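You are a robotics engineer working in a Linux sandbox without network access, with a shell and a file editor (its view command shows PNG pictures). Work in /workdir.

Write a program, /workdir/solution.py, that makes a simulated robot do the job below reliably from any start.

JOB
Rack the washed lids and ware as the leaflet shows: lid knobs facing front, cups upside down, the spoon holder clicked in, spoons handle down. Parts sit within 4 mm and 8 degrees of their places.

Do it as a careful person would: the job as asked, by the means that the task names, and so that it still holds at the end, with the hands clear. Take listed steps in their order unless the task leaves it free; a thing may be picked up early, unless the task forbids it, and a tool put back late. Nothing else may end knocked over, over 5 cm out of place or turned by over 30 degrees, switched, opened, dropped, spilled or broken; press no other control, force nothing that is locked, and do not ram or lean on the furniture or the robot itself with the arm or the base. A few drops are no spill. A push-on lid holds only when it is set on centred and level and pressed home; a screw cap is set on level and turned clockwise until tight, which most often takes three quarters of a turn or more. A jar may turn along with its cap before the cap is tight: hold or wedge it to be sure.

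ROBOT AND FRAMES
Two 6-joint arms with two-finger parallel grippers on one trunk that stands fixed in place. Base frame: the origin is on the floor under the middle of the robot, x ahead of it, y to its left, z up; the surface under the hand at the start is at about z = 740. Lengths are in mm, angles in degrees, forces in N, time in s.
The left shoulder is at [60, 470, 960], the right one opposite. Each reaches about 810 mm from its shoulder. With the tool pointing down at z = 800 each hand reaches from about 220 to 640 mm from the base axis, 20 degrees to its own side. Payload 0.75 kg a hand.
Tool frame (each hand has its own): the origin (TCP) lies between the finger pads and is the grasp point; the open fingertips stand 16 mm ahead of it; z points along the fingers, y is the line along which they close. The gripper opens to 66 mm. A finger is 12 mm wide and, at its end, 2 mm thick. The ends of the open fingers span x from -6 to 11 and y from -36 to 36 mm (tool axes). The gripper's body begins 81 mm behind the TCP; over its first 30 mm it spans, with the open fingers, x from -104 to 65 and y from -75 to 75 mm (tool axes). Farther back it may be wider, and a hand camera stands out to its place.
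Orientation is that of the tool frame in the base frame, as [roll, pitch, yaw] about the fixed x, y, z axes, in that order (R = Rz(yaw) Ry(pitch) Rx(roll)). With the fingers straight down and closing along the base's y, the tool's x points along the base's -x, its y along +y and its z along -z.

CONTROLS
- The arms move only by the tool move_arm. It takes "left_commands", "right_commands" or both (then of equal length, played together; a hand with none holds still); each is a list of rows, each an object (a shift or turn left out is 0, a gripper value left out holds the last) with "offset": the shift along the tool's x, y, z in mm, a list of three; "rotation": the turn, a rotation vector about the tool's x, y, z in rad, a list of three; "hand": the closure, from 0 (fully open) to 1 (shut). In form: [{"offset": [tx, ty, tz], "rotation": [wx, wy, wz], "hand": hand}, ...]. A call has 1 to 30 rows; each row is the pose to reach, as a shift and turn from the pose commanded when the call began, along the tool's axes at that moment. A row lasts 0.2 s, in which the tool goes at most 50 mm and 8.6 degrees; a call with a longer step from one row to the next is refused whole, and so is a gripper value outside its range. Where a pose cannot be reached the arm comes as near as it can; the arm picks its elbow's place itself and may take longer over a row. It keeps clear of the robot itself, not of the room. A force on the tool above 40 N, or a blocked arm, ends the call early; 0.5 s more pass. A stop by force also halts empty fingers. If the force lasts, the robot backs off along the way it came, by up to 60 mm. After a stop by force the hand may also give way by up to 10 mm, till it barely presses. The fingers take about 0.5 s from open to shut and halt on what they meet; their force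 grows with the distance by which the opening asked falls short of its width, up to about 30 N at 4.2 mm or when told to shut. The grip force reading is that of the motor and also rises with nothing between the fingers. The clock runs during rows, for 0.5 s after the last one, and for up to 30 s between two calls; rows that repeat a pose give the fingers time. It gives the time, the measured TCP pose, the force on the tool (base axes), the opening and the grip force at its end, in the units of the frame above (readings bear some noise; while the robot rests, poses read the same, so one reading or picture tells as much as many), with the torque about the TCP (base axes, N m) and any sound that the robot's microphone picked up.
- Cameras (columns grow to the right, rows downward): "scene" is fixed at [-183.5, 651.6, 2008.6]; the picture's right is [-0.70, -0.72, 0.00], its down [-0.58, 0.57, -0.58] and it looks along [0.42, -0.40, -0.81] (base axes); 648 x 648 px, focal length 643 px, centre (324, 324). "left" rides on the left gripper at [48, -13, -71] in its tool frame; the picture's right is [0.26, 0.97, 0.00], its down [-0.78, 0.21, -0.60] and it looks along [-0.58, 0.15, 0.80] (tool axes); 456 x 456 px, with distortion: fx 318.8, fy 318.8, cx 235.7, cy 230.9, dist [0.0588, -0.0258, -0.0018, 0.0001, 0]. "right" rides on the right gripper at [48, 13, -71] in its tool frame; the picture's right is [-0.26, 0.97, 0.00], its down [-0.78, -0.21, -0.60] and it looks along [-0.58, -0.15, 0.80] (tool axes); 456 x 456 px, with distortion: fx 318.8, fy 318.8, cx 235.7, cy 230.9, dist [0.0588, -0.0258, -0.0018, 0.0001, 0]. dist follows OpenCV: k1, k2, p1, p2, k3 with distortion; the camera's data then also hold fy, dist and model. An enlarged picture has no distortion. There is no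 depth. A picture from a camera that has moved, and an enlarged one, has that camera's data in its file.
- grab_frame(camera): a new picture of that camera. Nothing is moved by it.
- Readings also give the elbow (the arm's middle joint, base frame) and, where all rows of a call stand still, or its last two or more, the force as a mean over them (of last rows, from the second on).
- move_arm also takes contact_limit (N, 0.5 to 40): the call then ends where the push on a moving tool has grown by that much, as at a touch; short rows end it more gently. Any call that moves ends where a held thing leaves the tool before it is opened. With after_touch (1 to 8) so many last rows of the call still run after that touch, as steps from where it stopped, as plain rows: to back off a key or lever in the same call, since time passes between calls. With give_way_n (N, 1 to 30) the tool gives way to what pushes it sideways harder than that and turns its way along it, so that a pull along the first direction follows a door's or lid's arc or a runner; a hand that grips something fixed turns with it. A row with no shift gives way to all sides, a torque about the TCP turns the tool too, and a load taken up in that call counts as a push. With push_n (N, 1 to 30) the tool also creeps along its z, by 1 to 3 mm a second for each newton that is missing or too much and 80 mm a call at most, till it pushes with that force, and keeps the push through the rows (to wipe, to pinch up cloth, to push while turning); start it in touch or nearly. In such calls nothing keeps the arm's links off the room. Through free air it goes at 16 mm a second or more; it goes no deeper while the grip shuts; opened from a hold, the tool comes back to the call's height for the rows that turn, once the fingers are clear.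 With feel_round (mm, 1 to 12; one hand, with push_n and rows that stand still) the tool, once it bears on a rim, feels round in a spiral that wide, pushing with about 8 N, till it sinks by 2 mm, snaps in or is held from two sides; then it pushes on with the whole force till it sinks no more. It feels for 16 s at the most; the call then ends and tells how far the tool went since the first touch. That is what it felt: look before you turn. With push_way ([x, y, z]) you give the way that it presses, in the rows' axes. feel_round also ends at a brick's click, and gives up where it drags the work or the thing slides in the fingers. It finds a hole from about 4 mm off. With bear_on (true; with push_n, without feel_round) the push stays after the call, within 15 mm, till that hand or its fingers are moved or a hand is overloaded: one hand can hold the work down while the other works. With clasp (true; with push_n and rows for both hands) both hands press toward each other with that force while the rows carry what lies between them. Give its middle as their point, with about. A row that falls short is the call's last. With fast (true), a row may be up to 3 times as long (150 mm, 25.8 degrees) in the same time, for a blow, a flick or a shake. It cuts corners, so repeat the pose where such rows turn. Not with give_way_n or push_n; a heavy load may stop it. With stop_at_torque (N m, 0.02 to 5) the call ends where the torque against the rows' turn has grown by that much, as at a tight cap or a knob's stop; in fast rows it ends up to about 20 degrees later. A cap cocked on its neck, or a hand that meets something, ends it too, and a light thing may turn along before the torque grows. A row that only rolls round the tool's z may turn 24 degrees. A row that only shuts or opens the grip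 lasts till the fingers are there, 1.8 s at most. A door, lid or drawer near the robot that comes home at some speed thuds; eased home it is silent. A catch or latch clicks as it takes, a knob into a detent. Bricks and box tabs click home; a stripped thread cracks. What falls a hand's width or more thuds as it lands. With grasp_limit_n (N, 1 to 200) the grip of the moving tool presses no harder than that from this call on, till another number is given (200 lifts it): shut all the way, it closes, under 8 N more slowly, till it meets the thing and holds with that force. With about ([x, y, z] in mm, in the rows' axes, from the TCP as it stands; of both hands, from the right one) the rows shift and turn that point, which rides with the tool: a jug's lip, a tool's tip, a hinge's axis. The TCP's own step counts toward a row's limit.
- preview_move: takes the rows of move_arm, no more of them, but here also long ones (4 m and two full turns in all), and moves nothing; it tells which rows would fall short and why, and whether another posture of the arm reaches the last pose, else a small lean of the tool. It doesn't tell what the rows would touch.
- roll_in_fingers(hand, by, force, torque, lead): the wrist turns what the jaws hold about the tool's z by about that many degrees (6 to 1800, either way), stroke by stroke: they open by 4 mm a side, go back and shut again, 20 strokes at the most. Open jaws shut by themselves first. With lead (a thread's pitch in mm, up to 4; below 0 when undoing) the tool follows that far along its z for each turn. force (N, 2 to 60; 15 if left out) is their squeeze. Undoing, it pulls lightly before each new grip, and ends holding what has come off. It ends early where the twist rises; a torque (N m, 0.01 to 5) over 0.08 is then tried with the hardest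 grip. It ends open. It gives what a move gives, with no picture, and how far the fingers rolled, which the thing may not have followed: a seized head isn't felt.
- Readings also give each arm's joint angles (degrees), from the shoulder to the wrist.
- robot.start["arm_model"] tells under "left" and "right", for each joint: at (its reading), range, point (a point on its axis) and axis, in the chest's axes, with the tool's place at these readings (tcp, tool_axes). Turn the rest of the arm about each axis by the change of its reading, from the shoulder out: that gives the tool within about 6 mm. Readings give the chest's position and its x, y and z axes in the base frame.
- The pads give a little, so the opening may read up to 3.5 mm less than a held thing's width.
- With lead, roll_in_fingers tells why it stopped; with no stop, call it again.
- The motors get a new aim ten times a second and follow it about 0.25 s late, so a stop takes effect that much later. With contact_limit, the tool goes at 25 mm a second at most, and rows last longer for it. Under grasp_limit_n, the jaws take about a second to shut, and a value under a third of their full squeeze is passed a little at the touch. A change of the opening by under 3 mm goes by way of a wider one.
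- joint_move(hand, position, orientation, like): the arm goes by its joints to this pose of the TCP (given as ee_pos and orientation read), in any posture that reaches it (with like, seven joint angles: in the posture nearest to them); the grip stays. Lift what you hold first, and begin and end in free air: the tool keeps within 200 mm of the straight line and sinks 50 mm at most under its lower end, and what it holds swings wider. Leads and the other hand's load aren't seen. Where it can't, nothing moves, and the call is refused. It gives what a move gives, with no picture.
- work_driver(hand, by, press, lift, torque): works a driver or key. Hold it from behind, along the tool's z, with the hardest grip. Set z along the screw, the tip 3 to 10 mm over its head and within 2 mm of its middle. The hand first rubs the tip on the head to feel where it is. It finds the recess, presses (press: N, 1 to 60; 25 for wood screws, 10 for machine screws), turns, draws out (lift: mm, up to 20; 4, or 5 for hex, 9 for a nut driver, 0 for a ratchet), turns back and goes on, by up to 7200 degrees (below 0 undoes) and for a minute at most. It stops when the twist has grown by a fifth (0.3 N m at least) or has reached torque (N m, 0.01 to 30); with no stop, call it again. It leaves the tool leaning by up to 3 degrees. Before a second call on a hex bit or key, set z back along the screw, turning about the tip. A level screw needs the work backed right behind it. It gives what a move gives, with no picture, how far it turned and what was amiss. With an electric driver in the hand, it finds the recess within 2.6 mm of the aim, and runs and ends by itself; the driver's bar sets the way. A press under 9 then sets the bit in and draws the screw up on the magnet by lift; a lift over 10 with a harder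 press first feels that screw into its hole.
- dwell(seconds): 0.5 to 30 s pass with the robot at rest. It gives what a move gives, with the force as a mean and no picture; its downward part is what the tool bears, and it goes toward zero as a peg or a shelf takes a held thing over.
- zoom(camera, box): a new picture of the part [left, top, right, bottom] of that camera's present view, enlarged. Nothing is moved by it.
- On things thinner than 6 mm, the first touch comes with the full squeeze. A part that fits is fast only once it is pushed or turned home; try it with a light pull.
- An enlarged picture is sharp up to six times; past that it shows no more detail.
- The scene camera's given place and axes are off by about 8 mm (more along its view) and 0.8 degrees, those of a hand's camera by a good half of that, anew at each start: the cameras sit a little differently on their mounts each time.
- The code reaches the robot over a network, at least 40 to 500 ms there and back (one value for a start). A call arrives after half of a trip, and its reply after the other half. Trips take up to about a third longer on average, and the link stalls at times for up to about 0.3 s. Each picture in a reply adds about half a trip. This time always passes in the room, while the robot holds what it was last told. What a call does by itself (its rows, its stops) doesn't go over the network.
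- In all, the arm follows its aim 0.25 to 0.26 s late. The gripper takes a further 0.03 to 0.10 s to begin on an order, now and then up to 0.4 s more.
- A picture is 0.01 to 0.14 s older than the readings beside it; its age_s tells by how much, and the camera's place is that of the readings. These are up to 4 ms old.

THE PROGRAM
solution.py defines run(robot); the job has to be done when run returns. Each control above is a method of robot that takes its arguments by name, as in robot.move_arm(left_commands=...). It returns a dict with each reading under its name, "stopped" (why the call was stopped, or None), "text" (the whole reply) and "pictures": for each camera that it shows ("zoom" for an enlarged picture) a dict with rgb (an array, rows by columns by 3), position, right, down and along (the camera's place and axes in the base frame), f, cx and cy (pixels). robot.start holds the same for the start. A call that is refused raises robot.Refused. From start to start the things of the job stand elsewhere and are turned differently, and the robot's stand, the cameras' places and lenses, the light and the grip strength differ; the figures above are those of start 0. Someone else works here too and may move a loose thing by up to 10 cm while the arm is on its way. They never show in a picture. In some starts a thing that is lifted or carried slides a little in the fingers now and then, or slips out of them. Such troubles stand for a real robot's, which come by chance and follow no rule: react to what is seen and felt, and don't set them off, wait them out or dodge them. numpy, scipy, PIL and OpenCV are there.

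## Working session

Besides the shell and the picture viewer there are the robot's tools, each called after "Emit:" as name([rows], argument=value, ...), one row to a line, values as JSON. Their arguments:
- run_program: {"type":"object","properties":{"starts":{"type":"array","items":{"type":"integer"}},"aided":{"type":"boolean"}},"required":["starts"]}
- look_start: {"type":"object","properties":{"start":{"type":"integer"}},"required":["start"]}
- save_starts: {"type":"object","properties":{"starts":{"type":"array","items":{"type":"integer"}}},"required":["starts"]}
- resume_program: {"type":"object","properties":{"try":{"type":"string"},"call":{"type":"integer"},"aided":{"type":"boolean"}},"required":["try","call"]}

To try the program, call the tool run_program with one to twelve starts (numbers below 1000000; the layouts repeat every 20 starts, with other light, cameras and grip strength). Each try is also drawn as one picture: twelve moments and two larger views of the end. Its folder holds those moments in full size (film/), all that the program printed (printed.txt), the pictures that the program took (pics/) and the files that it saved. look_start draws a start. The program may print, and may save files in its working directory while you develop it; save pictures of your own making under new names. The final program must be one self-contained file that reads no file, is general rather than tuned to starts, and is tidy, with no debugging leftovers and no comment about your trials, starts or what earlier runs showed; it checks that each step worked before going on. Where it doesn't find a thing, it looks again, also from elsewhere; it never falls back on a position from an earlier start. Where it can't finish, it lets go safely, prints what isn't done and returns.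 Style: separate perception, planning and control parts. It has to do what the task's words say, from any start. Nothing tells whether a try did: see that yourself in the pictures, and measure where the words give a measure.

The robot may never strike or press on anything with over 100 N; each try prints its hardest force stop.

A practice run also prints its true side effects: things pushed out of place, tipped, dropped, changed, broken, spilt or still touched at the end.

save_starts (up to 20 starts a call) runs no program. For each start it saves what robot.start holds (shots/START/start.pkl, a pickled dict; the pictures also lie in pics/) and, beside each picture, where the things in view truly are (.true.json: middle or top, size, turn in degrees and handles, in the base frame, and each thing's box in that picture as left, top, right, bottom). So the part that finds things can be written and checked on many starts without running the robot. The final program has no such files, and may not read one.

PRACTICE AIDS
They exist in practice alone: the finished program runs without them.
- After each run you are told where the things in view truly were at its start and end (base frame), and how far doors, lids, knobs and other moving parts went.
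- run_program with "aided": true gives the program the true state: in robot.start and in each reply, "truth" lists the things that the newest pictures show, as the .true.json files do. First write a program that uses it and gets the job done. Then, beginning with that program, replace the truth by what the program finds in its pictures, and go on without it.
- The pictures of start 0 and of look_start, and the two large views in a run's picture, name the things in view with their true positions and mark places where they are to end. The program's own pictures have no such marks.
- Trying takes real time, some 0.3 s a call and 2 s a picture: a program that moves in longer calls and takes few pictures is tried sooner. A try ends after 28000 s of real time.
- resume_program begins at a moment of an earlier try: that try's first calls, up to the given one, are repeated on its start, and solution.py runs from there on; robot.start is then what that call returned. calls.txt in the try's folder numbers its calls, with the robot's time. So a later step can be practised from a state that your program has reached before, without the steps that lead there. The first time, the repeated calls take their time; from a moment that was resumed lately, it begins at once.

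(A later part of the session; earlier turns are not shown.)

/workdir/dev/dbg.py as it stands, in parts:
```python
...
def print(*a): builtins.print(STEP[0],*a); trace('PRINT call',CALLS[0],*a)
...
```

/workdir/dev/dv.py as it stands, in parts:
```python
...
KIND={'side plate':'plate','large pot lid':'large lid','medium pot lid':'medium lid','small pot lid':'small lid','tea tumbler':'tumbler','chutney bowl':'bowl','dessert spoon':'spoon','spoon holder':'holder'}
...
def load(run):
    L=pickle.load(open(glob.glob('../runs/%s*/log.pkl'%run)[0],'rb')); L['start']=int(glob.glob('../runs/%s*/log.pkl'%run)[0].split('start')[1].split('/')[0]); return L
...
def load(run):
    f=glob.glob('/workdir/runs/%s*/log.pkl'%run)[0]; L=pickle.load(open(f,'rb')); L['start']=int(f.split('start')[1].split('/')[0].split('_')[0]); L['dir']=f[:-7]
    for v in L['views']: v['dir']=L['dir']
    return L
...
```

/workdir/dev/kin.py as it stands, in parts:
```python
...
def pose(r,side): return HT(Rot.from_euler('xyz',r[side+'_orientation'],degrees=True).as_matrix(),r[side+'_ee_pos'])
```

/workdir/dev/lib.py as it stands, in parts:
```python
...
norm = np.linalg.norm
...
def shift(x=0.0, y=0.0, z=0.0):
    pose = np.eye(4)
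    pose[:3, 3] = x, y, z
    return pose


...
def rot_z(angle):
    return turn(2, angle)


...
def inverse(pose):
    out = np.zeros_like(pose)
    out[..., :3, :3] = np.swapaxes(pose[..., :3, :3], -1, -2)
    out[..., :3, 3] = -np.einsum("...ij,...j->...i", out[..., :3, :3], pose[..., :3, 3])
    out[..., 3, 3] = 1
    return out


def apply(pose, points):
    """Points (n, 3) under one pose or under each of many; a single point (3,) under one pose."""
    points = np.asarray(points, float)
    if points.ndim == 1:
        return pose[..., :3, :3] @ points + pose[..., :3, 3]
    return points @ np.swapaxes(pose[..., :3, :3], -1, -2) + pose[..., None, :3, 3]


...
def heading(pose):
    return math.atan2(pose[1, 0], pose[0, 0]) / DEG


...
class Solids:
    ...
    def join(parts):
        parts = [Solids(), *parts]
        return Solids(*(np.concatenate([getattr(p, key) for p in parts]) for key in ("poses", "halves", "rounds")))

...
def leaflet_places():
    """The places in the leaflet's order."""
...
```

Emit:
run_program(starts=[100,101,102,103,104,105,106,107,108,109,110,111], aided=true)

```text
start 100: the program ran to its end; ended at 3076 s after 1254 calls; force stops 0; side effects: none; picture: runs/029_start100/film.png
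truly, at the start (base frame, mm): draining rack middle [464.0, 62.0, 786.0], turned -89.0 degrees; side plate middle [603.0, -280.0, 752.0], turned -91.0 degrees; large pot lid middle [578.0, 380.0, 771.0], turned -89.0 degrees; medium pot lid middle [390.0, 367.0, 770.0], turned -89.0 degrees; small pot lid middle [377.0, 534.0, 769.0], turned -89.0 degrees; tea tumbler middle [751.0, 474.0, 782.0], turned -30.0 degrees; tea tumbler middle [551.0, 563.0, 786.0], turned -89.0 degrees; tea tumbler middle [482.0, 506.0, 786.0], turned -89.0 degrees; chutney bowl middle [434.0, -424.0, 761.0], turned -33.0 degrees; chutney bowl middle [442.0, -543.0, 757.0], turned 129.0 degrees; dessert spoon middle [367.0, -262.0, 754.0], turned -91.0 degrees; dessert spoon middle [410.0, -263.0, 754.0], turned -91.0 degrees; dessert spoon middle [453.0, -264.0, 754.0], turned -91.0 degrees; dessert spoon middle [496.0, -265.0, 754.0], turned -91.0 degrees; spoon holder middle [603.0, -446.0, 777.0], turned -1.0 degrees; orange tray middle [515.0, -344.0, 747.0], turned -91.0 degrees
truly, at the end (base frame, mm): draining rack middle [464.0, 62.0, 786.0], turned -89.0 degrees; side plate middle [580.0, 152.0, 846.0], turned -77.0 degrees; large pot lid middle [482.0, 150.0, 840.0], turned -35.0 degrees; medium pot lid middle [418.0, 150.0, 827.0], turned -86.0 degrees; small pot lid middle [354.0, 148.0, 812.0], turned -75.0 degrees; tea tumbler middle [439.0, -75.0, 796.0], turned -83.0 degrees; tea tumbler middle [519.0, -75.0, 796.0], turned -75.0 degrees; tea tumbler middle [516.0, 9.0, 796.0], turned -9.0 degrees; chutney bowl middle [363.0, 8.0, 771.0], turned -33.0 degrees; chutney bowl middle [363.0, -79.0, 771.0], turned -86.0 degrees; dessert spoon middle [593.0, 22.0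, 832.0], turned 11.0 degrees; dessert spoon middle [594.0, -15.0, 831.0], turned 3.0 degrees; dessert spoon middle [594.0, -52.0, 831.0], turned -2.0 degrees; dessert spoon middle [595.0, -87.0, 831.0], turned 1.0 degrees; spoon holder middle [583.0, -34.0, 788.0], turned 91.0 degrees
[6] Trouble: the spoon is not where it was.
[6] Trouble: there is no way to bring the spoon to its place.
[6] Trouble: there is no way to bring the spoon to its place.
[6] Trouble: there is no way to bring the spoon to its place.
[6] Trouble: there is no way to bring the spoon to its place.
[6] Trouble: there is no way to bring the spoon to its place.
[7] Trouble: the spoon is not where it was.
[7] Trouble: there is no way to bring the spoon to its place.
[7] Trouble: there is no way to bring the spoon to its place.
[7] Trouble: there is no way to bring the spoon to its place.
[7] Trouble: there is no way to bring the spoon to its place.
[7] Trouble: there is no way to bring the spoon to its place.
[6] Trouble: there is no way to bring the spoon to its place.
[6] Trouble: there is no way to bring the spoon to its place.
[6] Trouble: there is no way to bring the spoon to its place.
[6] Trouble: there is no way to bring the spoon to its place.
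[6] Trouble: there is no way to bring the spoon to its place.
[6] Trouble: there is no way to bring the spoon to its place.
[7] Trouble: there is no way to bring the spoon to its place.
[7] Trouble: there is no way to bring the spoon to its place.
[7] Trouble: there is no way to bring the spoon to its place.
[7] Trouble: there is no way to bring the spoon to its place.
[7] Trouble: there is no way to bring the spoon to its place.
[7] Trouble: there is no way to bring the spoon to its place.
[7] Not done: large lid in slot 2, small lid in slot 4, spoon in tube 2, spoon in tube 3.
[7] calls 1254 t 3076 cpu 2990 real 8594

start 101: the program ran to its end; ended at 1923 s after 994 calls; force stops 0; side effects: none; picture: runs/029_start101/film.png
truly, at the start (base frame, mm): draining rack middle [512.0, -3.0, 786.0], turned -92.0 degrees; side plate middle [636.0, -319.0, 752.0], turned -90.0 degrees; large pot lid middle [641.0, 338.0, 771.0], turned -90.0 degrees; medium pot lid middle [453.0, 330.0, 770.0], turned -90.0 degrees; small pot lid middle [444.0, 498.0, 769.0], turned -90.0 degrees; tea tumbler middle [706.0, 510.0, 786.0], turned 75.0 degrees; tea tumbler middle [619.0, 522.0, 786.0], turned -90.0 degrees; tea tumbler middle [549.0, 467.0, 786.0], turned -90.0 degrees; chutney bowl middle [448.0, -632.0, 757.0], turned 150.0 degrees; chutney bowl middle [488.0, -474.0, 761.0], turned -179.0 degrees; dessert spoon middle [400.0, -306.0, 754.0], turned -90.0 degrees; dessert spoon middle [443.0, -306.0, 754.0], turned -90.0 degrees; dessert spoon middle [486.0, -306.0, 754.0], turned -90.0 degrees; dessert spoon middle [529.0, -306.0, 754.0], turned -90.0 degrees; spoon holder middle [640.0, -485.0, 777.0], turned 0.0 degrees
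truly, at the end (base frame, mm): draining rack middle [512.0, -3.0, 786.0], turned -92.0 degrees; side plate middle [633.0, 81.0, 846.0], turned 86.0 degrees; large pot lid middle [535.0, 84.0, 840.0], turned 48.0 degrees; medium pot lid middle [471.0, 87.0, 827.0], turned -92.0 degrees; small pot lid middle [407.0, 89.0, 812.0], turned 2.0 degrees; tea tumbler middle [477.0, -139.0, 796.0], turned 70.0 degrees; tea tumbler middle [559.0, -143.0, 796.0], turned -39.0 degrees; tea tumbler middle [563.0, -58.0, 796.0], turned 116.0 degrees; chutney bowl middle [407.0, -51.0, 771.0], turned 149.0 degrees; chutney bowl middle [405.0, -137.0, 771.0], turned -34.0 degrees; dessert spoon middle [639.0, -52.0, 831.0], turned -2.0 degrees; dessert spoon middle [637.0, -86.0, 832.0], turned 14.0 degrees; dessert spoon middle [635.0, -123.0, 832.0], turned -2.0 degrees; dessert spoon middle [633.0, -159.0, 832.0], turned 0.0 degrees; spoon holder middle [626.0, -105.0, 787.0], turned 88.0 degrees
[5] Trouble: the right hand finds no grip on the spoon.
[5] Trouble: there is no way to bring the spoon to its place.
[5] Trouble: there is no way to bring the spoon to its place.
[5] Trouble: there is no way to bring the spoon to its place.
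[5] Trouble: there is no way to bring the spoon to its place.
[5] Trouble: there is no way to bring the spoon to its place.
[5] Trouble: there is no way to bring the spoon to its place.
[5] Trouble: there is no way to bring the spoon to its place.
[5] Trouble: there is no way to bring the spoon to its place.
[5] Trouble: there is no way to bring the spoon to its place.
[5] Trouble: there is no way to bring the spoon to its place.
[5] Trouble: there is no way to bring the spoon to its place.
[5] Not done: spoon in tube 1.
[5] calls 994 t 1923 cpu 219 real 3554

start 102: the program ran to its end; ended at 1759 s after 1002 calls; force stops 0; side effects: none; picture: runs/029_start102/film.png
truly, at the start (base frame, mm): draining rack middle [521.0, 45.0, 786.0], turned -92.0 degrees; side plate middle [649.0, -283.0, 752.0], turned -90.0 degrees; large pot lid middle [671.0, 377.0, 771.0], turned -91.0 degrees; medium pot lid middle [483.0, 371.0, 770.0], turned -91.0 degrees; small pot lid middle [476.0, 539.0, 769.0], turned -91.0 degrees; tea tumbler middle [721.0, 514.0, 786.0], turned -91.0 degrees; tea tumbler middle [651.0, 561.0, 786.0], turned -91.0 degrees; tea tumbler middle [580.0, 507.0, 786.0], turned -91.0 degrees; chutney bowl middle [456.0, -442.0, 761.0], turned 72.0 degrees; chutney bowl middle [327.0, -239.0, 757.0], turned 151.0 degrees; dessert spoon middle [413.0, -270.0, 754.0], turned -90.0 degrees; dessert spoon middle [456.0, -270.0, 754.0], turned -90.0 degrees; dessert spoon middle [499.0, -270.0, 754.0], turned -90.0 degrees; dessert spoon middle [542.0, -270.0, 754.0], turned -90.0 degrees; spoon holder middle [653.0, -449.0, 777.0], turned 0.0 degrees; red tray middle [584.0, 447.0, 745.0], turned -91.0 degrees
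truly, at the end (base frame, mm): draining rack middle [521.0, 45.0, 786.0], turned -92.0 degrees; side plate middle [641.0, 130.0, 846.0], turned -92.0 degrees; large pot lid middle [544.0, 132.0, 840.0], turned 95.0 degrees; medium pot lid middle [479.0, 134.0, 827.0], turned -92.0 degrees; small pot lid middle [415.0, 136.0, 812.0], turned -87.0 degrees; tea tumbler middle [487.0, -91.0, 796.0], turned -117.0 degrees; tea tumbler middle [567.0, -94.0, 796.0], turned -9.0 degrees; tea tumbler middle [572.0, -9.0, 796.0], turned -6.0 degrees; chutney bowl middle [412.0, -90.0, 771.0], turned 165.0 degrees; chutney bowl middle [417.0, -3.0, 771.0], turned -9.0 degrees; dessert spoon middle [645.0, 1.0, 832.0], turned 39.0 degrees; dessert spoon middle [644.0, -37.0, 833.0], turned 15.0 degrees; dessert spoon middle [642.0, -74.0, 833.0], turned 14.0 degrees; dessert spoon middle [641.0, -110.0, 834.0], turned 10.0 degrees; spoon holder middle [634.0, -57.0, 788.0], turned 88.0 degrees
[5] Trouble: the right arm cannot reach that far.
[5] Trouble: the right arm cannot reach that far.
[13] All the ware is in the rack.
[13] calls 1002 t 1758 cpu 152 real 3185

start 103: the program ran to its end; ended at 2818 s after 1266 calls; force stops 0; side effects: none; picture: runs/029_start103/film.png
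truly, at the start (base frame, mm): draining rack middle [520.0, -50.0, 786.0], turned -90.0 degrees; side plate middle [636.0, -369.0, 752.0], turned -90.0 degrees; large pot lid middle [638.0, 267.0, 771.0], turned -90.0 degrees; medium pot lid middle [450.0, 257.0, 770.0], turned -90.0 degrees; small pot lid middle [440.0, 425.0, 769.0], turned -90.0 degrees; tea tumbler middle [685.0, 405.0, 786.0], turned -90.0 degrees; tea tumbler middle [573.0, 531.0, 782.0], turned 102.0 degrees; tea tumbler middle [545.0, 395.0, 786.0], turned -90.0 degrees; chutney bowl middle [423.0, -568.0, 761.0], turned -176.0 degrees; chutney bowl middle [672.0, -652.0, 757.0], turned -111.0 degrees; dessert spoon middle [400.0, -356.0, 754.0], turned -90.0 degrees; dessert spoon middle [443.0, -356.0, 754.0], turned -90.0 degrees; dessert spoon middle [486.0, -356.0, 754.0], turned -90.0 degrees; dessert spoon middle [529.0, -356.0, 754.0], turned -90.0 degrees; spoon holder middle [640.0, -535.0, 777.0], turned 0.0 degrees; orange tray middle [550.0, -435.0, 747.0], turned -90.0 degrees
truly, at the end (base frame, mm): draining rack middle [520.0, -50.0, 786.0], turned -90.0 degrees; side plate middle [636.0, 38.0, 848.0], turned 90.0 degrees; large pot lid middle [540.0, 38.0, 840.0], turned 83.0 degrees; medium pot lid middle [476.0, 39.0, 827.0], turned -92.0 degrees; small pot lid middle [412.0, 38.0, 812.0], turned -90.0 degrees; tea tumbler middle [491.0, -188.0, 796.0], turned -109.0 degrees; tea tumbler middle [572.0, -187.0, 796.0], turned -169.0 degrees; tea tumbler middle [573.0, -103.0, 796.0], turned 62.0 degrees; chutney bowl middle [419.0, -103.0, 771.0], turned -176.0 degrees; chutney bowl middle [418.0, -188.0, 771.0], turned -96.0 degrees; dessert spoon middle [647.0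, -94.0, 832.0], turned -5.0 degrees; dessert spoon middle [647.0, -129.0, 832.0], turned 8.0 degrees; dessert spoon middle [647.0, -167.0, 831.0], turned -5.0 degrees; dessert spoon middle [647.0, -203.0, 831.0], turned -4.0 degrees; spoon holder middle [637.0, -148.0, 788.0], turned 90.0 degrees
[5] Trouble: there is no way to bring the spoon to its place.
[5] Trouble: there is no way to bring the spoon to its place.
[5] Trouble: there is no way to bring the spoon to its place.
[5] Trouble: there is no way to bring the spoon to its place.
[5] Trouble: there is no way to bring the spoon to its place.
[5] Trouble: there is no way to bring the spoon to its place.
[5] Trouble: there is no way to bring the spoon to its place.
[5] Trouble: there is no way to bring the spoon to its place.
[5] Trouble: there is no way to bring the spoon to its place.
[5] Trouble: there is no way to bring the spoon to its place.
[5] Trouble: there is no way to bring the spoon to its place.
[5] Trouble: there is no way to bring the spoon to its place.
[5] Not done: spoon in tube 1.
[5] calls 1266 t 2818 cpu 459 real 5265

start 104: the program ran to its end; ended at 2080 s after 1078 calls; force stops 0; side effects: none; picture: runs/029_start104/film.png
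truly, at the start (base frame, mm): draining rack middle [491.0, 8.0, 786.0], turned -90.0 degrees; side plate middle [636.0, -319.0, 752.0], turned -90.0 degrees; large pot lid middle [646.0, 340.0, 771.0], turned -93.0 degrees; medium pot lid middle [458.0, 341.0, 770.0], turned -93.0 degrees; small pot lid middle [458.0, 510.0, 769.0], turned -93.0 degrees; tea tumbler middle [701.0, 475.0, 786.0], turned -93.0 degrees; tea tumbler middle [634.0, 524.0, 786.0], turned -93.0 degrees; tea tumbler middle [561.0, 473.0, 786.0], turned -93.0 degrees; chutney bowl middle [413.0, -583.0, 757.0], turned 168.0 degrees; chutney bowl middle [445.0, -430.0, 761.0], turned 77.0 degrees; dessert spoon middle [400.0, -306.0, 754.0], turned -90.0 degrees; dessert spoon middle [443.0, -306.0, 754.0], turned -90.0 degrees; dessert spoon middle [486.0, -306.0, 754.0], turned -90.0 degrees; dessert spoon middle [529.0, -305.0, 754.0], turned -90.0 degrees; spoon holder middle [640.0, -485.0, 777.0], turned 0.0 degrees; orange tray middle [550.0, -385.0, 747.0], turned -90.0 degrees
truly, at the end (base frame, mm): draining rack middle [491.0, 8.0, 786.0], turned -90.0 degrees; side plate middle [609.0, 97.0, 846.0], turned 89.0 degrees; large pot lid middle [511.0, 96.0, 841.0], turned 72.0 degrees; medium pot lid middle [447.0, 96.0, 827.0], turned -90.0 degrees; small pot lid middle [383.0, 97.0, 812.0], turned -3.0 degrees; tea tumbler middle [462.0, -130.0, 796.0], turned -83.0 degrees; tea tumbler middle [543.0, -130.0, 796.0], turned -14.0 degrees; tea tumbler middle [544.0, -44.0, 796.0], turned 105.0 degrees; chutney bowl middle [389.0, -43.0, 771.0], turned 166.0 degrees; chutney bowl middle [389.0, -129.0, 771.0], turned -139.0 degrees; dessert spoon middle [616.0, -34.0,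 832.0], turned 3.0 degrees; dessert spoon middle [618.0, -70.0, 831.0], turned 8.0 degrees; dessert spoon middle [616.0, -107.0, 832.0], turned -8.0 degrees; dessert spoon middle [617.0, -143.0, 831.0], turned -1.0 degrees; spoon holder middle [608.0, -90.0, 787.0], turned 90.0 degrees; blue glass cloth middle [431.0, 678.0, 760.0], its own corners [[472.0, 616.0, 753.0], [400.0, 653.0, 741.0], [393.0, 719.0, 741.0], [487.0, 690.0, 757.0]], 21% lying open
[6] Trouble: the right hand finds no grip on the spoon.
[6] Trouble: there is no way to bring the spoon to its place.
[6] Trouble: there is no way to bring the spoon to its place.
[6] Trouble: there is no way to bring the spoon to its place.
[6] Trouble: there is no way to bring the spoon to its place.
[6] Trouble: there is no way to bring the spoon to its place.
[6] Trouble: there is no way to bring the spoon to its place.
[6] Trouble: there is no way to bring the spoon to its place.
[6] Trouble: there is no way to bring the spoon to its place.
[6] Trouble: there is no way to bring the spoon to its place.
[6] Trouble: there is no way to bring the spoon to its place.
[6] Trouble: there is no way to bring the spoon to its place.
[6] Not done: spoon in tube 2.
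[6] calls 1078 t 2080 cpu 234 real 3850

start 105: the program ran to its end; ended at 2128 s after 1136 calls; force stops 0; side effects: none; picture: runs/029_start105/film.png
truly, at the start (base frame, mm): draining rack middle [512.0, -3.0, 786.0], turned -89.0 degrees; side plate middle [636.0, -319.0, 752.0], turned -90.0 degrees; large pot lid middle [623.0, 326.0, 771.0], turned -92.0 degrees; medium pot lid middle [435.0, 324.0, 770.0], turned -92.0 degrees; small pot lid middle [432.0, 492.0, 769.0], turned -92.0 degrees; tea tumbler middle [802.0, 376.0, 782.0], turned -80.0 degrees; tea tumbler middle [655.0, 513.0, 786.0], turned 167.0 degrees; tea tumbler middle [577.0, 593.0, 782.0], turned 177.0 degrees; chutney bowl middle [412.0, -431.0, 761.0], turned -148.0 degrees; chutney bowl middle [406.0, -610.0, 757.0], turned -97.0 degrees; dessert spoon middle [400.0, -306.0, 754.0], turned -90.0 degrees; dessert spoon middle [443.0, -306.0, 754.0], turned -90.0 degrees; dessert spoon middle [486.0, -306.0, 754.0], turned -90.0 degrees; dessert spoon middle [529.0, -306.0, 754.0], turned -90.0 degrees; spoon holder middle [640.0, -485.0, 777.0], turned 0.0 degrees; red tray middle [538.0, 398.0, 745.0], turned -92.0 degrees
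truly, at the end (base frame, mm): draining rack middle [512.0, -3.0, 786.0], turned -89.0 degrees; side plate middle [628.0, 88.0, 846.0], turned 90.0 degrees; large pot lid middle [530.0, 86.0, 840.0], turned 44.0 degrees; medium pot lid middle [466.0, 84.0, 827.0], turned -87.0 degrees; small pot lid middle [402.0, 83.0, 812.0], turned -89.0 degrees; tea tumbler middle [487.0, -141.0, 796.0], turned -125.0 degrees; tea tumbler middle [567.0, -140.0, 796.0], turned -134.0 degrees; tea tumbler middle [564.0, -55.0, 796.0], turned -3.0 degrees; chutney bowl middle [412.0, -143.0, 771.0], turned -60.0 degrees; chutney bowl middle [411.0, -56.0, 771.0], turned -98.0 degrees; dessert spoon middle [638.0, -47.0, 832.0], turned -33.0 degrees; dessert spoon middle [640.0, -79.0, 831.0], turned 1.0 degrees; dessert spoon middle [641.0, -116.0, 831.0], turned 3.0 degrees; dessert spoon middle [641.0, -152.0, 832.0], turned 2.0 degrees; spoon holder middle [631.0, -98.0, 787.0], turned 91.0 degrees; blue glass cloth middle [431.0, 677.0, 760.0], its own corners [[472.0, 615.0, 753.0], [401.0, 653.0, 741.0], [393.0, 718.0, 741.0], [487.0, 690.0, 757.0]], 21% lying open
[2] Not done: medium lid in slot 3.
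[2] calls 1136 t 2128 cpu 1337 real 6332

start 106: the program ran to its end; ended at 1842 s after 1087 calls; force stops 0; side effects: none; picture: runs/029_start106/film.png
truly, at the start (base frame, mm): draining rack middle [445.0, 41.0, 786.0], turned -90.0 degrees; side plate middle [586.0, -269.0, 752.0], turned -90.0 degrees; large pot lid middle [584.0, 376.0, 771.0], turned -90.0 degrees; medium pot lid middle [396.0, 367.0, 770.0], turned -90.0 degrees; small pot lid middle [386.0, 535.0, 769.0], turned -90.0 degrees; tea tumbler middle [616.0, 560.0, 786.0], turned -10.0 degrees; tea tumbler middle [732.0, 328.0, 782.0], turned -75.0 degrees; tea tumbler middle [502.0, 570.0, 786.0], turned -165.0 degrees; chutney bowl middle [472.0, -429.0, 761.0], turned -1.0 degrees; chutney bowl middle [486.0, -557.0, 757.0], turned -93.0 degrees; dessert spoon middle [350.0, -256.0, 754.0], turned -90.0 degrees; dessert spoon middle [393.0, -256.0, 754.0], turned -90.0 degrees; dessert spoon middle [436.0, -256.0, 754.0], turned -90.0 degrees; dessert spoon middle [479.0, -256.0, 754.0], turned -90.0 degrees; spoon holder middle [590.0, -435.0, 777.0], turned 0.0 degrees; orange tray middle [500.0, -335.0, 747.0], turned -90.0 degrees
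truly, at the end (base frame, mm): draining rack middle [445.0, 40.0, 786.0], turned -90.0 degrees; side plate middle [563.0, 128.0, 846.0], turned 86.0 degrees; large pot lid middle [465.0, 128.0, 840.0], turned -34.0 degrees; medium pot lid middle [401.0, 129.0, 827.0], turned -91.0 degrees; small pot lid middle [337.0, 129.0, 812.0], turned 64.0 degrees; tea tumbler middle [498.0, -97.0, 796.0], turned 6.0 degrees; tea tumbler middle [417.0, -97.0, 796.0], turned -90.0 degrees; tea tumbler middle [498.0, -13.0, 796.0], turned -62.0 degrees; chutney bowl middle [342.0, -10.0, 771.0], turned -1.0 degrees; chutney bowl middle [342.0, -98.0, 771.0], turned 51.0 degrees; dessert spoon middle [573.0, -7.0, 833.0], turned -21.0 degrees; dessert spoon middle [572.0, -41.0, 833.0], turned -19.0 degrees; dessert spoon middle [573.0, -77.0, 832.0], turned -8.0 degrees; dessert spoon middle [573.0, -113.0, 831.0], turned -9.0 degrees; spoon holder middle [562.0, -59.0, 788.0], turned 90.0 degrees
[2] All the ware is in the rack.
[2] calls 1087 t 1842 cpu 711 real 4920

start 107: the program ran to its end; ended at 2312 s after 1129 calls; force stops 0; side effects: none; picture: runs/029_start107/film.png
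truly, at the start (base frame, mm): draining rack middle [528.0, 20.0, 786.0], turned -89.0 degrees; side plate middle [636.0, -319.0, 752.0], turned -90.0 degrees; large pot lid middle [637.0, 336.0, 771.0], turned -93.0 degrees; medium pot lid middle [449.0, 337.0, 770.0], turned -93.0 degrees; small pot lid middle [449.0, 505.0, 769.0], turned -93.0 degrees; tea tumbler middle [704.0, 516.0, 786.0], turned -10.0 degrees; tea tumbler middle [625.0, 520.0, 786.0], turned -93.0 degrees; tea tumbler middle [552.0, 469.0, 786.0], turned -93.0 degrees; chutney bowl middle [534.0, -617.0, 757.0], turned -70.0 degrees; chutney bowl middle [404.0, -608.0, 757.0], turned -102.0 degrees; dessert spoon middle [400.0, -306.0, 754.0], turned -90.0 degrees; dessert spoon middle [443.0, -306.0, 754.0], turned -90.0 degrees; dessert spoon middle [486.0, -306.0, 754.0], turned -90.0 degrees; dessert spoon middle [529.0, -306.0, 754.0], turned -90.0 degrees; spoon holder middle [630.0, -466.0, 777.0], turned 170.0 degrees; orange tray middle [550.0, -385.0, 747.0], turned -90.0 degrees
truly, at the end (base frame, mm): draining rack middle [528.0, 20.0, 786.0], turned -89.0 degrees; side plate middle [644.0, 110.0, 846.0], turned 90.0 degrees; large pot lid middle [547.0, 109.0, 840.0], turned 59.0 degrees; medium pot lid middle [483.0, 107.0, 827.0], turned -88.0 degrees; small pot lid middle [418.0, 107.0, 812.0], turned -89.0 degrees; tea tumbler middle [502.0, -117.0, 796.0], turned -22.0 degrees; tea tumbler middle [581.0, -118.0, 796.0], turned -26.0 degrees; tea tumbler middle [582.0, -30.0, 796.0], turned 63.0 degrees; chutney bowl middle [428.0, -121.0, 771.0], turned 74.0 degrees; chutney bowl middle [427.0, -34.0, 771.0], turned -104.0 degrees; dessert spoon middle [657.0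, -20.0, 831.0], turned 3.0 degrees; dessert spoon middle [655.0, -55.0, 833.0], turned 36.0 degrees; dessert spoon middle [656.0, -91.0, 833.0], turned 30.0 degrees; dessert spoon middle [658.0, -128.0, 833.0], turned 8.0 degrees; spoon holder middle [647.0, -76.0, 788.0], turned -89.0 degrees
[5] Trouble: there is no way to bring the spoon to its place.
[5] Trouble: there is no way to bring the spoon to its place.
[5] Trouble: there is no way to bring the spoon to its place.
[5] Trouble: there is no way to bring the spoon to its place.
[5] Trouble: there is no way to bring the spoon to its place.
[5] Trouble: there is no way to bring the spoon to its place.
[5] Trouble: there is no way to bring the spoon to its place.
[5] Trouble: there is no way to bring the spoon to its place.
[5] Trouble: there is no way to bring the spoon to its place.
[5] Trouble: there is no way to bring the spoon to its place.
[5] Trouble: there is no way to bring the spoon to its place.
[5] Trouble: there is no way to bring the spoon to its place.
[5] Not done: medium lid in slot 3, spoon in tube 1.
[5] calls 1129 t 2312 cpu 1486 real 6754

start 108: the program ran to its end; ended at 2097 s after 1082 calls; force stops 0; side effects: none; picture: runs/029_start108/film.png
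truly, at the start (base frame, mm): draining rack middle [524.0, 0.0, 786.0], turned -87.0 degrees; side plate middle [636.0, -319.0, 752.0], turned -90.0 degrees; large pot lid middle [636.0, 334.0, 771.0], turned -90.0 degrees; medium pot lid middle [448.0, 325.0, 770.0], turned -90.0 degrees; small pot lid middle [439.0, 493.0, 769.0], turned -90.0 degrees; tea tumbler middle [809.0, 449.0, 782.0], turned -136.0 degrees; tea tumbler middle [674.0, 488.0, 786.0], turned 48.0 degrees; tea tumbler middle [544.0, 463.0, 786.0], turned -90.0 degrees; chutney bowl middle [407.0, -433.0, 761.0], turned -82.0 degrees; chutney bowl middle [475.0, -511.0, 761.0], turned 84.0 degrees; dessert spoon middle [400.0, -306.0, 754.0], turned -90.0 degrees; dessert spoon middle [443.0, -306.0, 754.0], turned -90.0 degrees; dessert spoon middle [486.0, -306.0, 754.0], turned -90.0 degrees; dessert spoon middle [529.0, -306.0, 754.0], turned -90.0 degrees; spoon holder middle [640.0, -485.0, 777.0], turned 0.0 degrees; red tray middle [548.0, 402.0, 745.0], turned -90.0 degrees
truly, at the end (base frame, mm): draining rack middle [524.0, 0.0, 786.0], turned -87.0 degrees; side plate middle [636.0, 94.0, 847.0], turned -78.0 degrees; large pot lid middle [540.0, 89.0, 840.0], turned 59.0 degrees; medium pot lid middle [476.0, 86.0, 827.0], turned -87.0 degrees; small pot lid middle [412.0, 83.0, 812.0], turned -87.0 degrees; tea tumbler middle [502.0, -140.0, 796.0], turned -159.0 degrees; tea tumbler middle [581.0, -134.0, 796.0], turned 157.0 degrees; tea tumbler middle [579.0, -48.0, 796.0], turned 73.0 degrees; chutney bowl middle [424.0, -54.0, 771.0], turned -82.0 degrees; chutney bowl middle [428.0, -143.0, 771.0], turned -171.0 degrees; dessert spoon middle [650.0, -41.0, 832.0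], turned -42.0 degrees; dessert spoon middle [654.0, -73.0, 831.0], turned 8.0 degrees; dessert spoon middle [656.0, -109.0, 831.0], turned 7.0 degrees; dessert spoon middle [656.0, -146.0, 832.0], turned 2.0 degrees; spoon holder middle [645.0, -92.0, 787.0], turned 93.0 degrees
[2] Not done: medium lid in slot 3.
[2] calls 1082 t 2096 cpu 1362 real 6323

start 109: the program ran to its end; ended at 2574 s after 1085 calls; force stops 0; side effects: none; picture: runs/029_start109/film.png
truly, at the start (base frame, mm): draining rack middle [520.0, 52.0, 786.0], turned -91.0 degrees; side plate middle [617.0, -298.0, 752.0], turned -88.0 degrees; large pot lid middle [619.0, 381.0, 771.0], turned -91.0 degrees; medium pot lid middle [431.0, 376.0, 770.0], turned -91.0 degrees; small pot lid middle [425.0, 544.0, 769.0], turned -91.0 degrees; tea tumbler middle [808.0, 485.0, 782.0], turned 37.0 degrees; tea tumbler middle [648.0, 579.0, 786.0], turned -3.0 degrees; tea tumbler middle [529.0, 511.0, 786.0], turned -91.0 degrees; chutney bowl middle [396.0, -446.0, 761.0], turned 158.0 degrees; chutney bowl middle [483.0, -439.0, 761.0], turned -89.0 degrees; dessert spoon middle [381.0, -294.0, 754.0], turned -88.0 degrees; dessert spoon middle [424.0, -293.0, 754.0], turned -88.0 degrees; dessert spoon middle [467.0, -291.0, 754.0], turned -88.0 degrees; dessert spoon middle [510.0, -289.0, 754.0], turned -88.0 degrees; spoon holder middle [628.0, -464.0, 777.0], turned 2.0 degrees; red tray middle [533.0, 451.0, 745.0], turned -91.0 degrees
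truly, at the end (base frame, mm): draining rack middle [520.0, 52.0, 786.0], turned -91.0 degrees; side plate middle [639.0, 139.0, 846.0], turned -90.0 degrees; large pot lid middle [541.0, 140.0, 841.0], turned -25.0 degrees; medium pot lid middle [477.0, 141.0, 827.0], turned -91.0 degrees; small pot lid middle [413.0, 142.0, 812.0], turned -86.0 degrees; tea tumbler middle [490.0, -85.0, 796.0], turned 20.0 degrees; tea tumbler middle [570.0, -87.0, 796.0], turned 45.0 degrees; tea tumbler middle [573.0, 1.0, 796.0], turned 36.0 degrees; chutney bowl middle [417.0, 2.0, 771.0], turned -1.0 degrees; chutney bowl middle [417.0, -82.0, 771.0], turned 7.0 degrees; dessert spoon middle [646.0, 4.0, 831.0], turned -16.0 degrees; dessert spoon middle [645.0, -29.0, 831.0], turned -6.0 degrees; dessert spoon middle [644.0, -65.0, 832.0], turned -7.0 degrees; dessert spoon middle [643.0, -102.0, 832.0], turned -16.0 degrees; spoon holder middle [635.0, -47.0, 787.0], turned 89.0 degrees
[5] Trouble: there is no way to bring the spoon to its place.
[5] Trouble: there is no way to bring the spoon to its place.
[5] Trouble: there is no way to bring the spoon to its place.
[5] Trouble: there is no way to bring the spoon to its place.
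[5] Trouble: there is no way to bring the spoon to its place.
[5] Trouble: there is no way to bring the spoon to its place.
[5] Trouble: there is no way to bring the spoon to its place.
[5] Trouble: there is no way to bring the spoon to its place.
[5] Trouble: there is no way to bring the spoon to its place.
[5] Trouble: there is no way to bring the spoon to its place.
[5] Trouble: there is no way to bring the spoon to its place.
[5] Trouble: there is no way to bring the spoon to its place.
[5] Not done: spoon in tube 1.
[5] calls 1085 t 2574 cpu 523 real 5212

start 110: the program ran to its end; ended at 2404 s after 1056 calls; force stops 0; side effects: none; picture: runs/029_start110/film.png
truly, at the start (base frame, mm): draining rack middle [471.0, 50.0, 786.0], turned -88.0 degrees; side plate middle [586.0, -269.0, 752.0], turned -90.0 degrees; large pot lid middle [563.0, 372.0, 771.0], turned -90.0 degrees; medium pot lid middle [375.0, 362.0, 770.0], turned -90.0 degrees; small pot lid middle [365.0, 530.0, 769.0], turned -90.0 degrees; tea tumbler middle [749.0, 336.0, 782.0], turned -117.0 degrees; tea tumbler middle [540.0, 555.0, 786.0], turned -90.0 degrees; tea tumbler middle [725.0, 524.0, 782.0], turned 2.0 degrees; chutney bowl middle [467.0, -458.0, 761.0], turned -123.0 degrees; chutney bowl middle [396.0, -555.0, 757.0], turned 157.0 degrees; dessert spoon middle [350.0, -256.0, 754.0], turned -90.0 degrees; dessert spoon middle [393.0, -256.0, 754.0], turned -90.0 degrees; dessert spoon middle [436.0, -256.0, 754.0], turned -90.0 degrees; dessert spoon middle [479.0, -256.0, 754.0], turned -90.0 degrees; spoon holder middle [590.0, -435.0, 777.0], turned 0.0 degrees; red tray middle [475.0, 440.0, 745.0], turned -90.0 degrees
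truly, at the end (base frame, mm): draining rack middle [471.0, 50.0, 786.0], turned -88.0 degrees; side plate middle [584.0, 142.0, 847.0], turned 92.0 degrees; large pot lid middle [487.0, 139.0, 840.0], turned -85.0 degrees; medium pot lid middle [423.0, 136.0, 827.0], turned -87.0 degrees; small pot lid middle [359.0, 134.0, 813.0], turned -67.0 degrees; tea tumbler middle [449.0, -89.0, 796.0], turned -111.0 degrees; tea tumbler middle [527.0, 2.0, 796.0], turned 9.0 degrees; tea tumbler middle [531.0, -86.0, 796.0], turned 21.0 degrees; chutney bowl middle [373.0, -93.0, 771.0], turned 18.0 degrees; chutney bowl middle [372.0, -7.0, 771.0], turned 159.0 degrees; dessert spoon middle [597.0, 9.0, 832.0], turned -27.0 degrees; dessert spoon middle [601.0, -24.0, 831.0], turned 2.0 degrees; dessert spoon middle [601.0, -59.0, 832.0], turned 3.0 degrees; dessert spoon middle [603.0, -96.0, 832.0], turned 4.0 degrees; spoon holder middle [592.0, -43.0, 787.0], turned 92.0 degrees; red tray middle [475.0, 440.0, 745.0], turned -90.0 degrees
[3] Not done: medium lid in slot 3, small lid in slot 4.
[3] calls 1056 t 2404 cpu 2478 real 7729

start 111: the program ran to its end; ended at 2412 s after 1310 calls; force stops 0; side effects: none; picture: runs/029_start111/film.png
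truly, at the start (base frame, mm): draining rack middle [521.0, -32.0, 786.0], turned -89.0 degrees; side plate middle [636.0, -369.0, 752.0], turned -90.0 degrees; large pot lid middle [623.0, 289.0, 771.0], turned -91.0 degrees; medium pot lid middle [434.0, 282.0, 770.0], turned -91.0 degrees; small pot lid middle [427.0, 450.0, 769.0], turned -91.0 degrees; tea tumbler middle [672.0, 426.0, 786.0], turned -91.0 degrees; tea tumbler middle [602.0, 472.0, 786.0], turned -91.0 degrees; tea tumbler middle [531.0, 418.0, 786.0], turned -91.0 degrees; chutney bowl middle [576.0, -660.0, 757.0], turned 166.0 degrees; chutney bowl middle [497.0, -475.0, 761.0], turned 95.0 degrees; dessert spoon middle [400.0, -356.0, 754.0], turned -90.0 degrees; dessert spoon middle [443.0, -356.0, 754.0], turned -90.0 degrees; dessert spoon middle [486.0, -356.0, 754.0], turned -90.0 degrees; dessert spoon middle [529.0, -356.0, 754.0], turned -90.0 degrees; spoon holder middle [657.0, -553.0, 777.0], turned -21.0 degrees; red tray middle [536.0, 358.0, 745.0], turned -91.0 degrees
truly, at the end (base frame, mm): draining rack middle [521.0, -32.0, 786.0], turned -89.0 degrees; side plate middle [637.0, 58.0, 846.0], turned 90.0 degrees; large pot lid middle [539.0, 56.0, 841.0], turned 72.0 degrees; medium pot lid middle [475.0, 55.0, 827.0], turned -89.0 degrees; small pot lid middle [411.0, 54.0, 812.0], turned -75.0 degrees; tea tumbler middle [497.0, -169.0, 796.0], turned -93.0 degrees; tea tumbler middle [576.0, -168.0, 796.0], turned 40.0 degrees; tea tumbler middle [575.0, -84.0, 796.0], turned 125.0 degrees; chutney bowl middle [422.0, -173.0, 771.0], turned -99.0 degrees; chutney bowl middle [420.0, -85.0, 771.0], turned 95.0 degrees; dessert spoon middle [648.0, -72.0,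 832.0], turned 6.0 degrees; dessert spoon middle [651.0, -110.0, 831.0], turned 2.0 degrees; dessert spoon middle [650.0, -147.0, 832.0], turned 4.0 degrees; dessert spoon middle [652.0, -183.0, 831.0], turned 1.0 degrees; spoon holder middle [640.0, -128.0, 787.0], turned 91.0 degrees; blue glass cloth middle [431.0, 627.0, 760.0], its own corners [[472.0, 565.0, 753.0], [401.0, 603.0, 741.0], [393.0, 668.0, 741.0], [487.0, 640.0, 757.0]], 21% lying open
[0] Trouble: the plate has slipped out of the right hand.
[0] Trouble: the right arm was stopped: stopped in row 1 (right hand): the held thing left the tool; the commanded pose is now the measured one.
[5] Trouble: the right arm cannot reach that far.
[5] Trouble: there is no way to bring the spoon to its place.
[5] Trouble: there is no way to bring the spoon to its place.
[5] Trouble: there is no way to bring the spoon to its place.
[5] Trouble: there is no way to bring the spoon to its place.
[5] Trouble: there is no way to bring the spoon to its place.
[5] Trouble: there is no way to bring the spoon to its place.
[5] Trouble: there is no way to bring the spoon to its place.
[5] Trouble: there is no way to bring the spoon to its place.
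[5] Trouble: there is no way to bring the spoon to its place.
[5] Trouble: there is no way to bring the spoon to its place.
[5] Trouble: there is no way to bring the spoon to its place.
[5] Not done: spoon in tube 1.
[5] calls 1310 t 2412 cpu 494 real 4857
```

```bash
cd /workdir/dev
cat > ev.py <<'E'
"""ev.py RUN: the true end poses against the places (aided runs)"""
from dv import *
PL=leaflet_places()
def final(L):
    last={}
    n0=max(c for c,_ in L['truth'])
    for c,tr in L['truth'][::-1]:
        r=[t for t in tr if t['name']=='draining rack']
        if r: break
    r=r[0]; R=shift(r['centre'][0],r['centre'][1],0)@rot_z(r['yaw']+90)
    R=shift(r['centre'][0],r['centre'][1],0)@rot_z(heading(L['rack']))
    for c,tr in L['truth']:
        for t in tr:
            if t['name'] not in KIND: continue
            p=apply(inverse(R),np.array(t['centre'])-[0,0,740])
            for i,pl in enumerate(PL):
                if pl.kind==KIND[t['name']] and norm((p-pl.pose[:3,3])[:2])<(17 if pl.kind=='spoon' else 45 if i<4 else 25) and (p[2]>25): last[i]=(p,t['tilt'],(t['yaw']-heading(R)+180)%360-180,c)
    return last
if __name__=='__main__':
  for d in sorted(glob.glob('/workdir/runs/%s_start*'%sys.argv[1])):
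    L=load(d.split('/')[-1]); F=final(L); s='%d'%L['start']
    for i in range(4): s+=' %3.0f'%(F[i][1]-90)
    s+=' |h %.1f %d'%(F[4][0][2],F[4][1])
    for i in range(5,9): p=F[i][0]-PL[i].pose[:3,3]; s+=' |%4.1f %4.1f %3.1f t%3d y%3.0f'%(*p,F[i][1],F[i][2])
    s+=' |'+' '.join('%.1f/%d'%(norm((F[i][0]-PL[i].pose[:3,3])[:2]),F[i][1]) for i in range(9,14))
    print(s)
E
python3 ev.py 029; for s in 100 101 102 103 104 105 106 107 108 109 110 111; do echo -n "$s: "; grep -E "^STEP" ../runs/029_start$s/trace.txt | awk '{printf "%s@%s ", $2, $(NF-2)}'; grep -E "review" ../runs/029_start$s/trace.txt | head -1; done
```

```text
100  -6  10  12  15 |h 48.0 2 |12.3  2.3 0.7 t 79 y 10 |12.4  1.3 -0.3 t 77 y  2 |11.6  0.3 -0.3 t 77 y -3 |11.8  1.3 -0.3 t 77 y -0 |1.3/0 1.1/0 2.9/0 2.0/0 1.4/0
101  -6  10  12  15 |h 47.0 2 |12.6  0.1 -0.3 t 77 y -0 |11.7  2.1 0.7 t 81 y 16 |10.8  1.0 0.7 t 81 y -0 | 9.9  1.0 0.7 t 84 y  2 |1.0/0 0.9/0 3.4/0 2.1/0 2.6/0
102  -6  10  12  15 |h 48.0 1 |10.3  7.6 0.7 t 83 y 42 |11.3  5.6 1.7 t 83 y 18 |11.2  4.6 1.7 t 85 y 17 |12.0  4.6 2.7 t 83 y 13 |2.8/0 3.2/0 2.2/0 1.9/0 1.5/0
103  -1  10  12  15 |h 48.0 1 |10.8  0.0 0.7 t 79 y -6 |10.5  1.0 0.7 t 78 y  7 |10.1 -1.0 -0.3 t 78 y -6 | 9.8 -1.0 -0.3 t 78 y -5 |0.9/0 2.1/0 2.5/0 2.2/0 2.8/0
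104  -6  10  12  15 |h 47.0 0 | 9.4  3.7 0.7 t 86 y  3 |11.5  3.7 -0.3 t 78 y  8 | 9.7  2.7 0.7 t 84 y -8 |10.8  2.7 -0.3 t 79 y -1 |2.1/0 1.7/0 1.2/0 2.4/0 3.0/0
105  -6  10  12  15 |h 47.0 0 | 9.1 -1.9 0.7 t 83 y-34 |10.3  2.0 -0.3 t 79 y -0 |10.3  1.0 -0.3 t 78 y  2 | 9.4  1.0 0.7 t 81 y  1 |1.0/0 1.0/0 2.0/0 3.0/0 2.3/0
106  -6  10  12  15 |h 48.0 2 |12.4 -1.2 1.7 t 78 y-21 |11.6  0.8 1.7 t 83 y-19 |12.8  0.8 0.7 t 77 y -8 |13.0  0.8 -0.3 t 77 y -9 |1.6/0 3.2/0 2.4/0 2.8/0 1.6/0
107  -6  10  12  15 |h 48.0 1 |12.6  3.2 -0.3 t 78 y  2 |10.0  4.2 1.7 t 85 y 35 |10.4  4.2 1.7 t 83 y 29 |11.8  3.2 1.7 t 77 y  7 |2.8/0 1.0/0 2.7/0 1.7/0 1.2/0
108  -2  10  12  15 |h 47.0 0 | 7.9 -2.3 0.7 t 87 y-45 |10.2  1.6 -0.3 t 78 y  5 |10.4  1.5 -0.3 t 78 y  4 | 8.5  0.6 0.7 t 86 y -1 |2.5/0 3.1/0 1.1/0 4.6/0 2.0/0
109  -6  10  12  15 |h 47.0 0 |11.1 -0.4 -0.3 t 78 y-15 |10.7  2.6 -0.3 t 79 y -5 |10.4  2.6 0.7 t 84 y -6 |10.1  1.6 0.7 t 83 y-15 |3.9/0 1.6/0 2.0/0 1.9/0 4.8/0
110  -4  10  12  15 |h 47.0 0 | 8.1 -1.8 0.7 t 84 y-30 |10.5  1.0 -0.3 t 78 y -1 | 8.8  2.1 0.7 t 85 y  0 | 9.0  1.0 0.7 t 83 y  1 |3.2/0 1.8/0 1.6/0 2.0/0 2.2/0
111  -6  10  12  15 |h 47.0 2 |10.6  3.4 0.7 t 85 y  5 |13.1  1.4 -0.3 t 77 y  1 |11.6  0.4 0.7 t 82 y  3 |13.1  0.4 -0.3 t 77 y  0 |1.6/0 2.9/0 3.6/0 2.3/0 2.4/0
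100: 0@273 1@345 2@528 3@619 4@804 5@932 6@999 7@1288 8@1717 9@1875 10@1968 11@2042 12@2121 13@2201 1@2318 3@2435 6@2576 7@2786  > review c1065
101: 0@290 1@362 2@436 3@501 4@572 5@660 6@890 7@1056 8@1120 9@1185 10@1328 11@1458 12@1534 13@1612 5@1728  > review c916
102: 0@268 1@375 2@459 3@526 4@602 5@722 6@818 7@959 8@1024 9@1089 10@1252 11@1477 12@1553 13@1616  > review c987
103: 0@303 1@377 2@481 3@556 4@633 5@748 6@1181 7@1387 8@1603 9@1820 10@1996 11@2167 12@2336 13@2425 5@2552  > review c1179
104: 0@266 1@333 2@408 3@473 4@551 5@660 6@798 7@1036 8@1153 9@1338 10@1486 11@1630 12@1720 13@1790 6@1908  > review c1004
105: 0@273 1@340 2@419 3@604 4@692 5@792 6@865 7@1056 8@1231 9@1411 10@1567 11@1712 12@1790 13@1866 2@1976  > review c1099
106: 0@251 1@308 2@370 3@542 4@628 5@815 6@881 7@992 8@1148 9@1299 10@1378 11@1463 12@1608 13@1672 2@1779  > review c1064
107: 0@256 1@326 2@398 3@581 4@668 5@776 6@1106 7@1220 8@1288 9@1457 10@1588 11@1734 12@1803 13@1871 2@1977 5@2094  > review c1030
108: 0@266 1@324 2@398 3@585 4@668 5@775 6@848 7@1024 8@1201 9@1371 10@1528 11@1680 12@1770 13@1833 2@1944  > review c1045
109: 0@278 1@382 2@460 3@543 4@618 5@748 6@1145 7@1368 8@1442 9@1587 10@1745 11@1930 12@2041 13@2132 5@2248  > review c1012
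110: 0@276 1@341 2@412 3@609 4@832 5@991 6@1073 7@1261 8@1389 9@1521 10@1606 11@1699 12@1797 13@1956 2@2085 3@2219  > review c993
111: 0@276 1@379 2@453 3@521 4@616 5@730 6@1094 7@1250 8@1414 9@1574 10@1723 11@1864 12@1996 13@2061 5@2161  > review c1226
```

```bash
cd /workdir/runs; for s in 100 101 102 103 104 105 106 107 108 109 110 111; do echo -n "$s: "; grep -E " review " 029_start$s/trace.txt | grep fit# | awk '{for(i=1;i<=NF;i++){if($i=="sup")a=$(i+1); if($i=="seen")b=$(i+1)}; printf "%s %s/%s ", substr($4,1,2), substr(a,3), b}'; echo; done; grep -E "review (large|medium|small)" 029_start110/trace.txt | cut -c1-200; grep -A12 "> seek" 029_start110/trace.txt | grep fit# | head -8 | cut -c1-220
```

```text
100: 
101: 
102: 
103: 
104: 
105: 
106: 
107: 
108: 
109: 
110: 
111: 
  fit#54 c215 seek medium lid [69, 70, 71, 72] sup 0.67 {0: 59, 1: 73, 2: 69, 3: 65} seen 3.8 tw [ -1.4  -0.2   5.8  -0.1 -11.8  -1.2]
  fit#55 c215 seek medium lid [69, 70, 71, 72] sup 0.65 {0: 56, 1: 72, 2: 64, 3: 65} seen 3.8 tw [-2.8 -1.5 -3.2 -2.3  4.1 -0.9]
  fit#56 c215 seek medium lid [69, 70, 71, 72] sup 0.67 {0: 57, 1: 72, 2: 67, 3: 69} seen 3.8 tw [-2.5  8.8  0.4 10.9  5.5 -3.1]
  fit#57 c215 seek medium lid [69, 70, 71, 72] sup 0.22 {0: 13, 1: 29, 2: 20, 3: 30} seen 3.2 tw [ 0.1 -0.6 -2.6  1.4 -0.3 -0.1]
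  fit#58 c215 seek medium lid [69, 70, 71, 72] sup 0.65 {0: 60, 1: 67, 2: 65, 3: 65} seen 3.8 tw [ -2.6 -12.5   1.2 -15.7   6.7   5. ]
  fit#59 c215 seek medium lid [69, 70, 71, 72] sup 0.25 {0: 18, 1: 19, 2: 37} seen 1.6 tw [ 5.4 -4.5  3.3  5.4  7.9 -0.1]
  fit#60 c222 seek medium lid [69, 70, 71, 72, 73, 74, 75, 76] sup 0.66 {0: 56, 1: 67, 2: 68, 3: 66, 4: 56, 5: 77, 6: 69, 7: 69} seen 7.5 tw [ -1.5  -0.1   5.8  -0.4 -11.9   2.2]
  fit#61 c222 seek medium lid [69, 70, 71, 72, 73, 74, 75, 76] sup 0.67 {0: 60, 1: 67, 2: 65, 3: 68, 4: 58, 5: 80, 6: 69, 7: 69} seen 7.4 tw [-2.2 -0.3 -0.4 -0.1  2.7  2.8]
```

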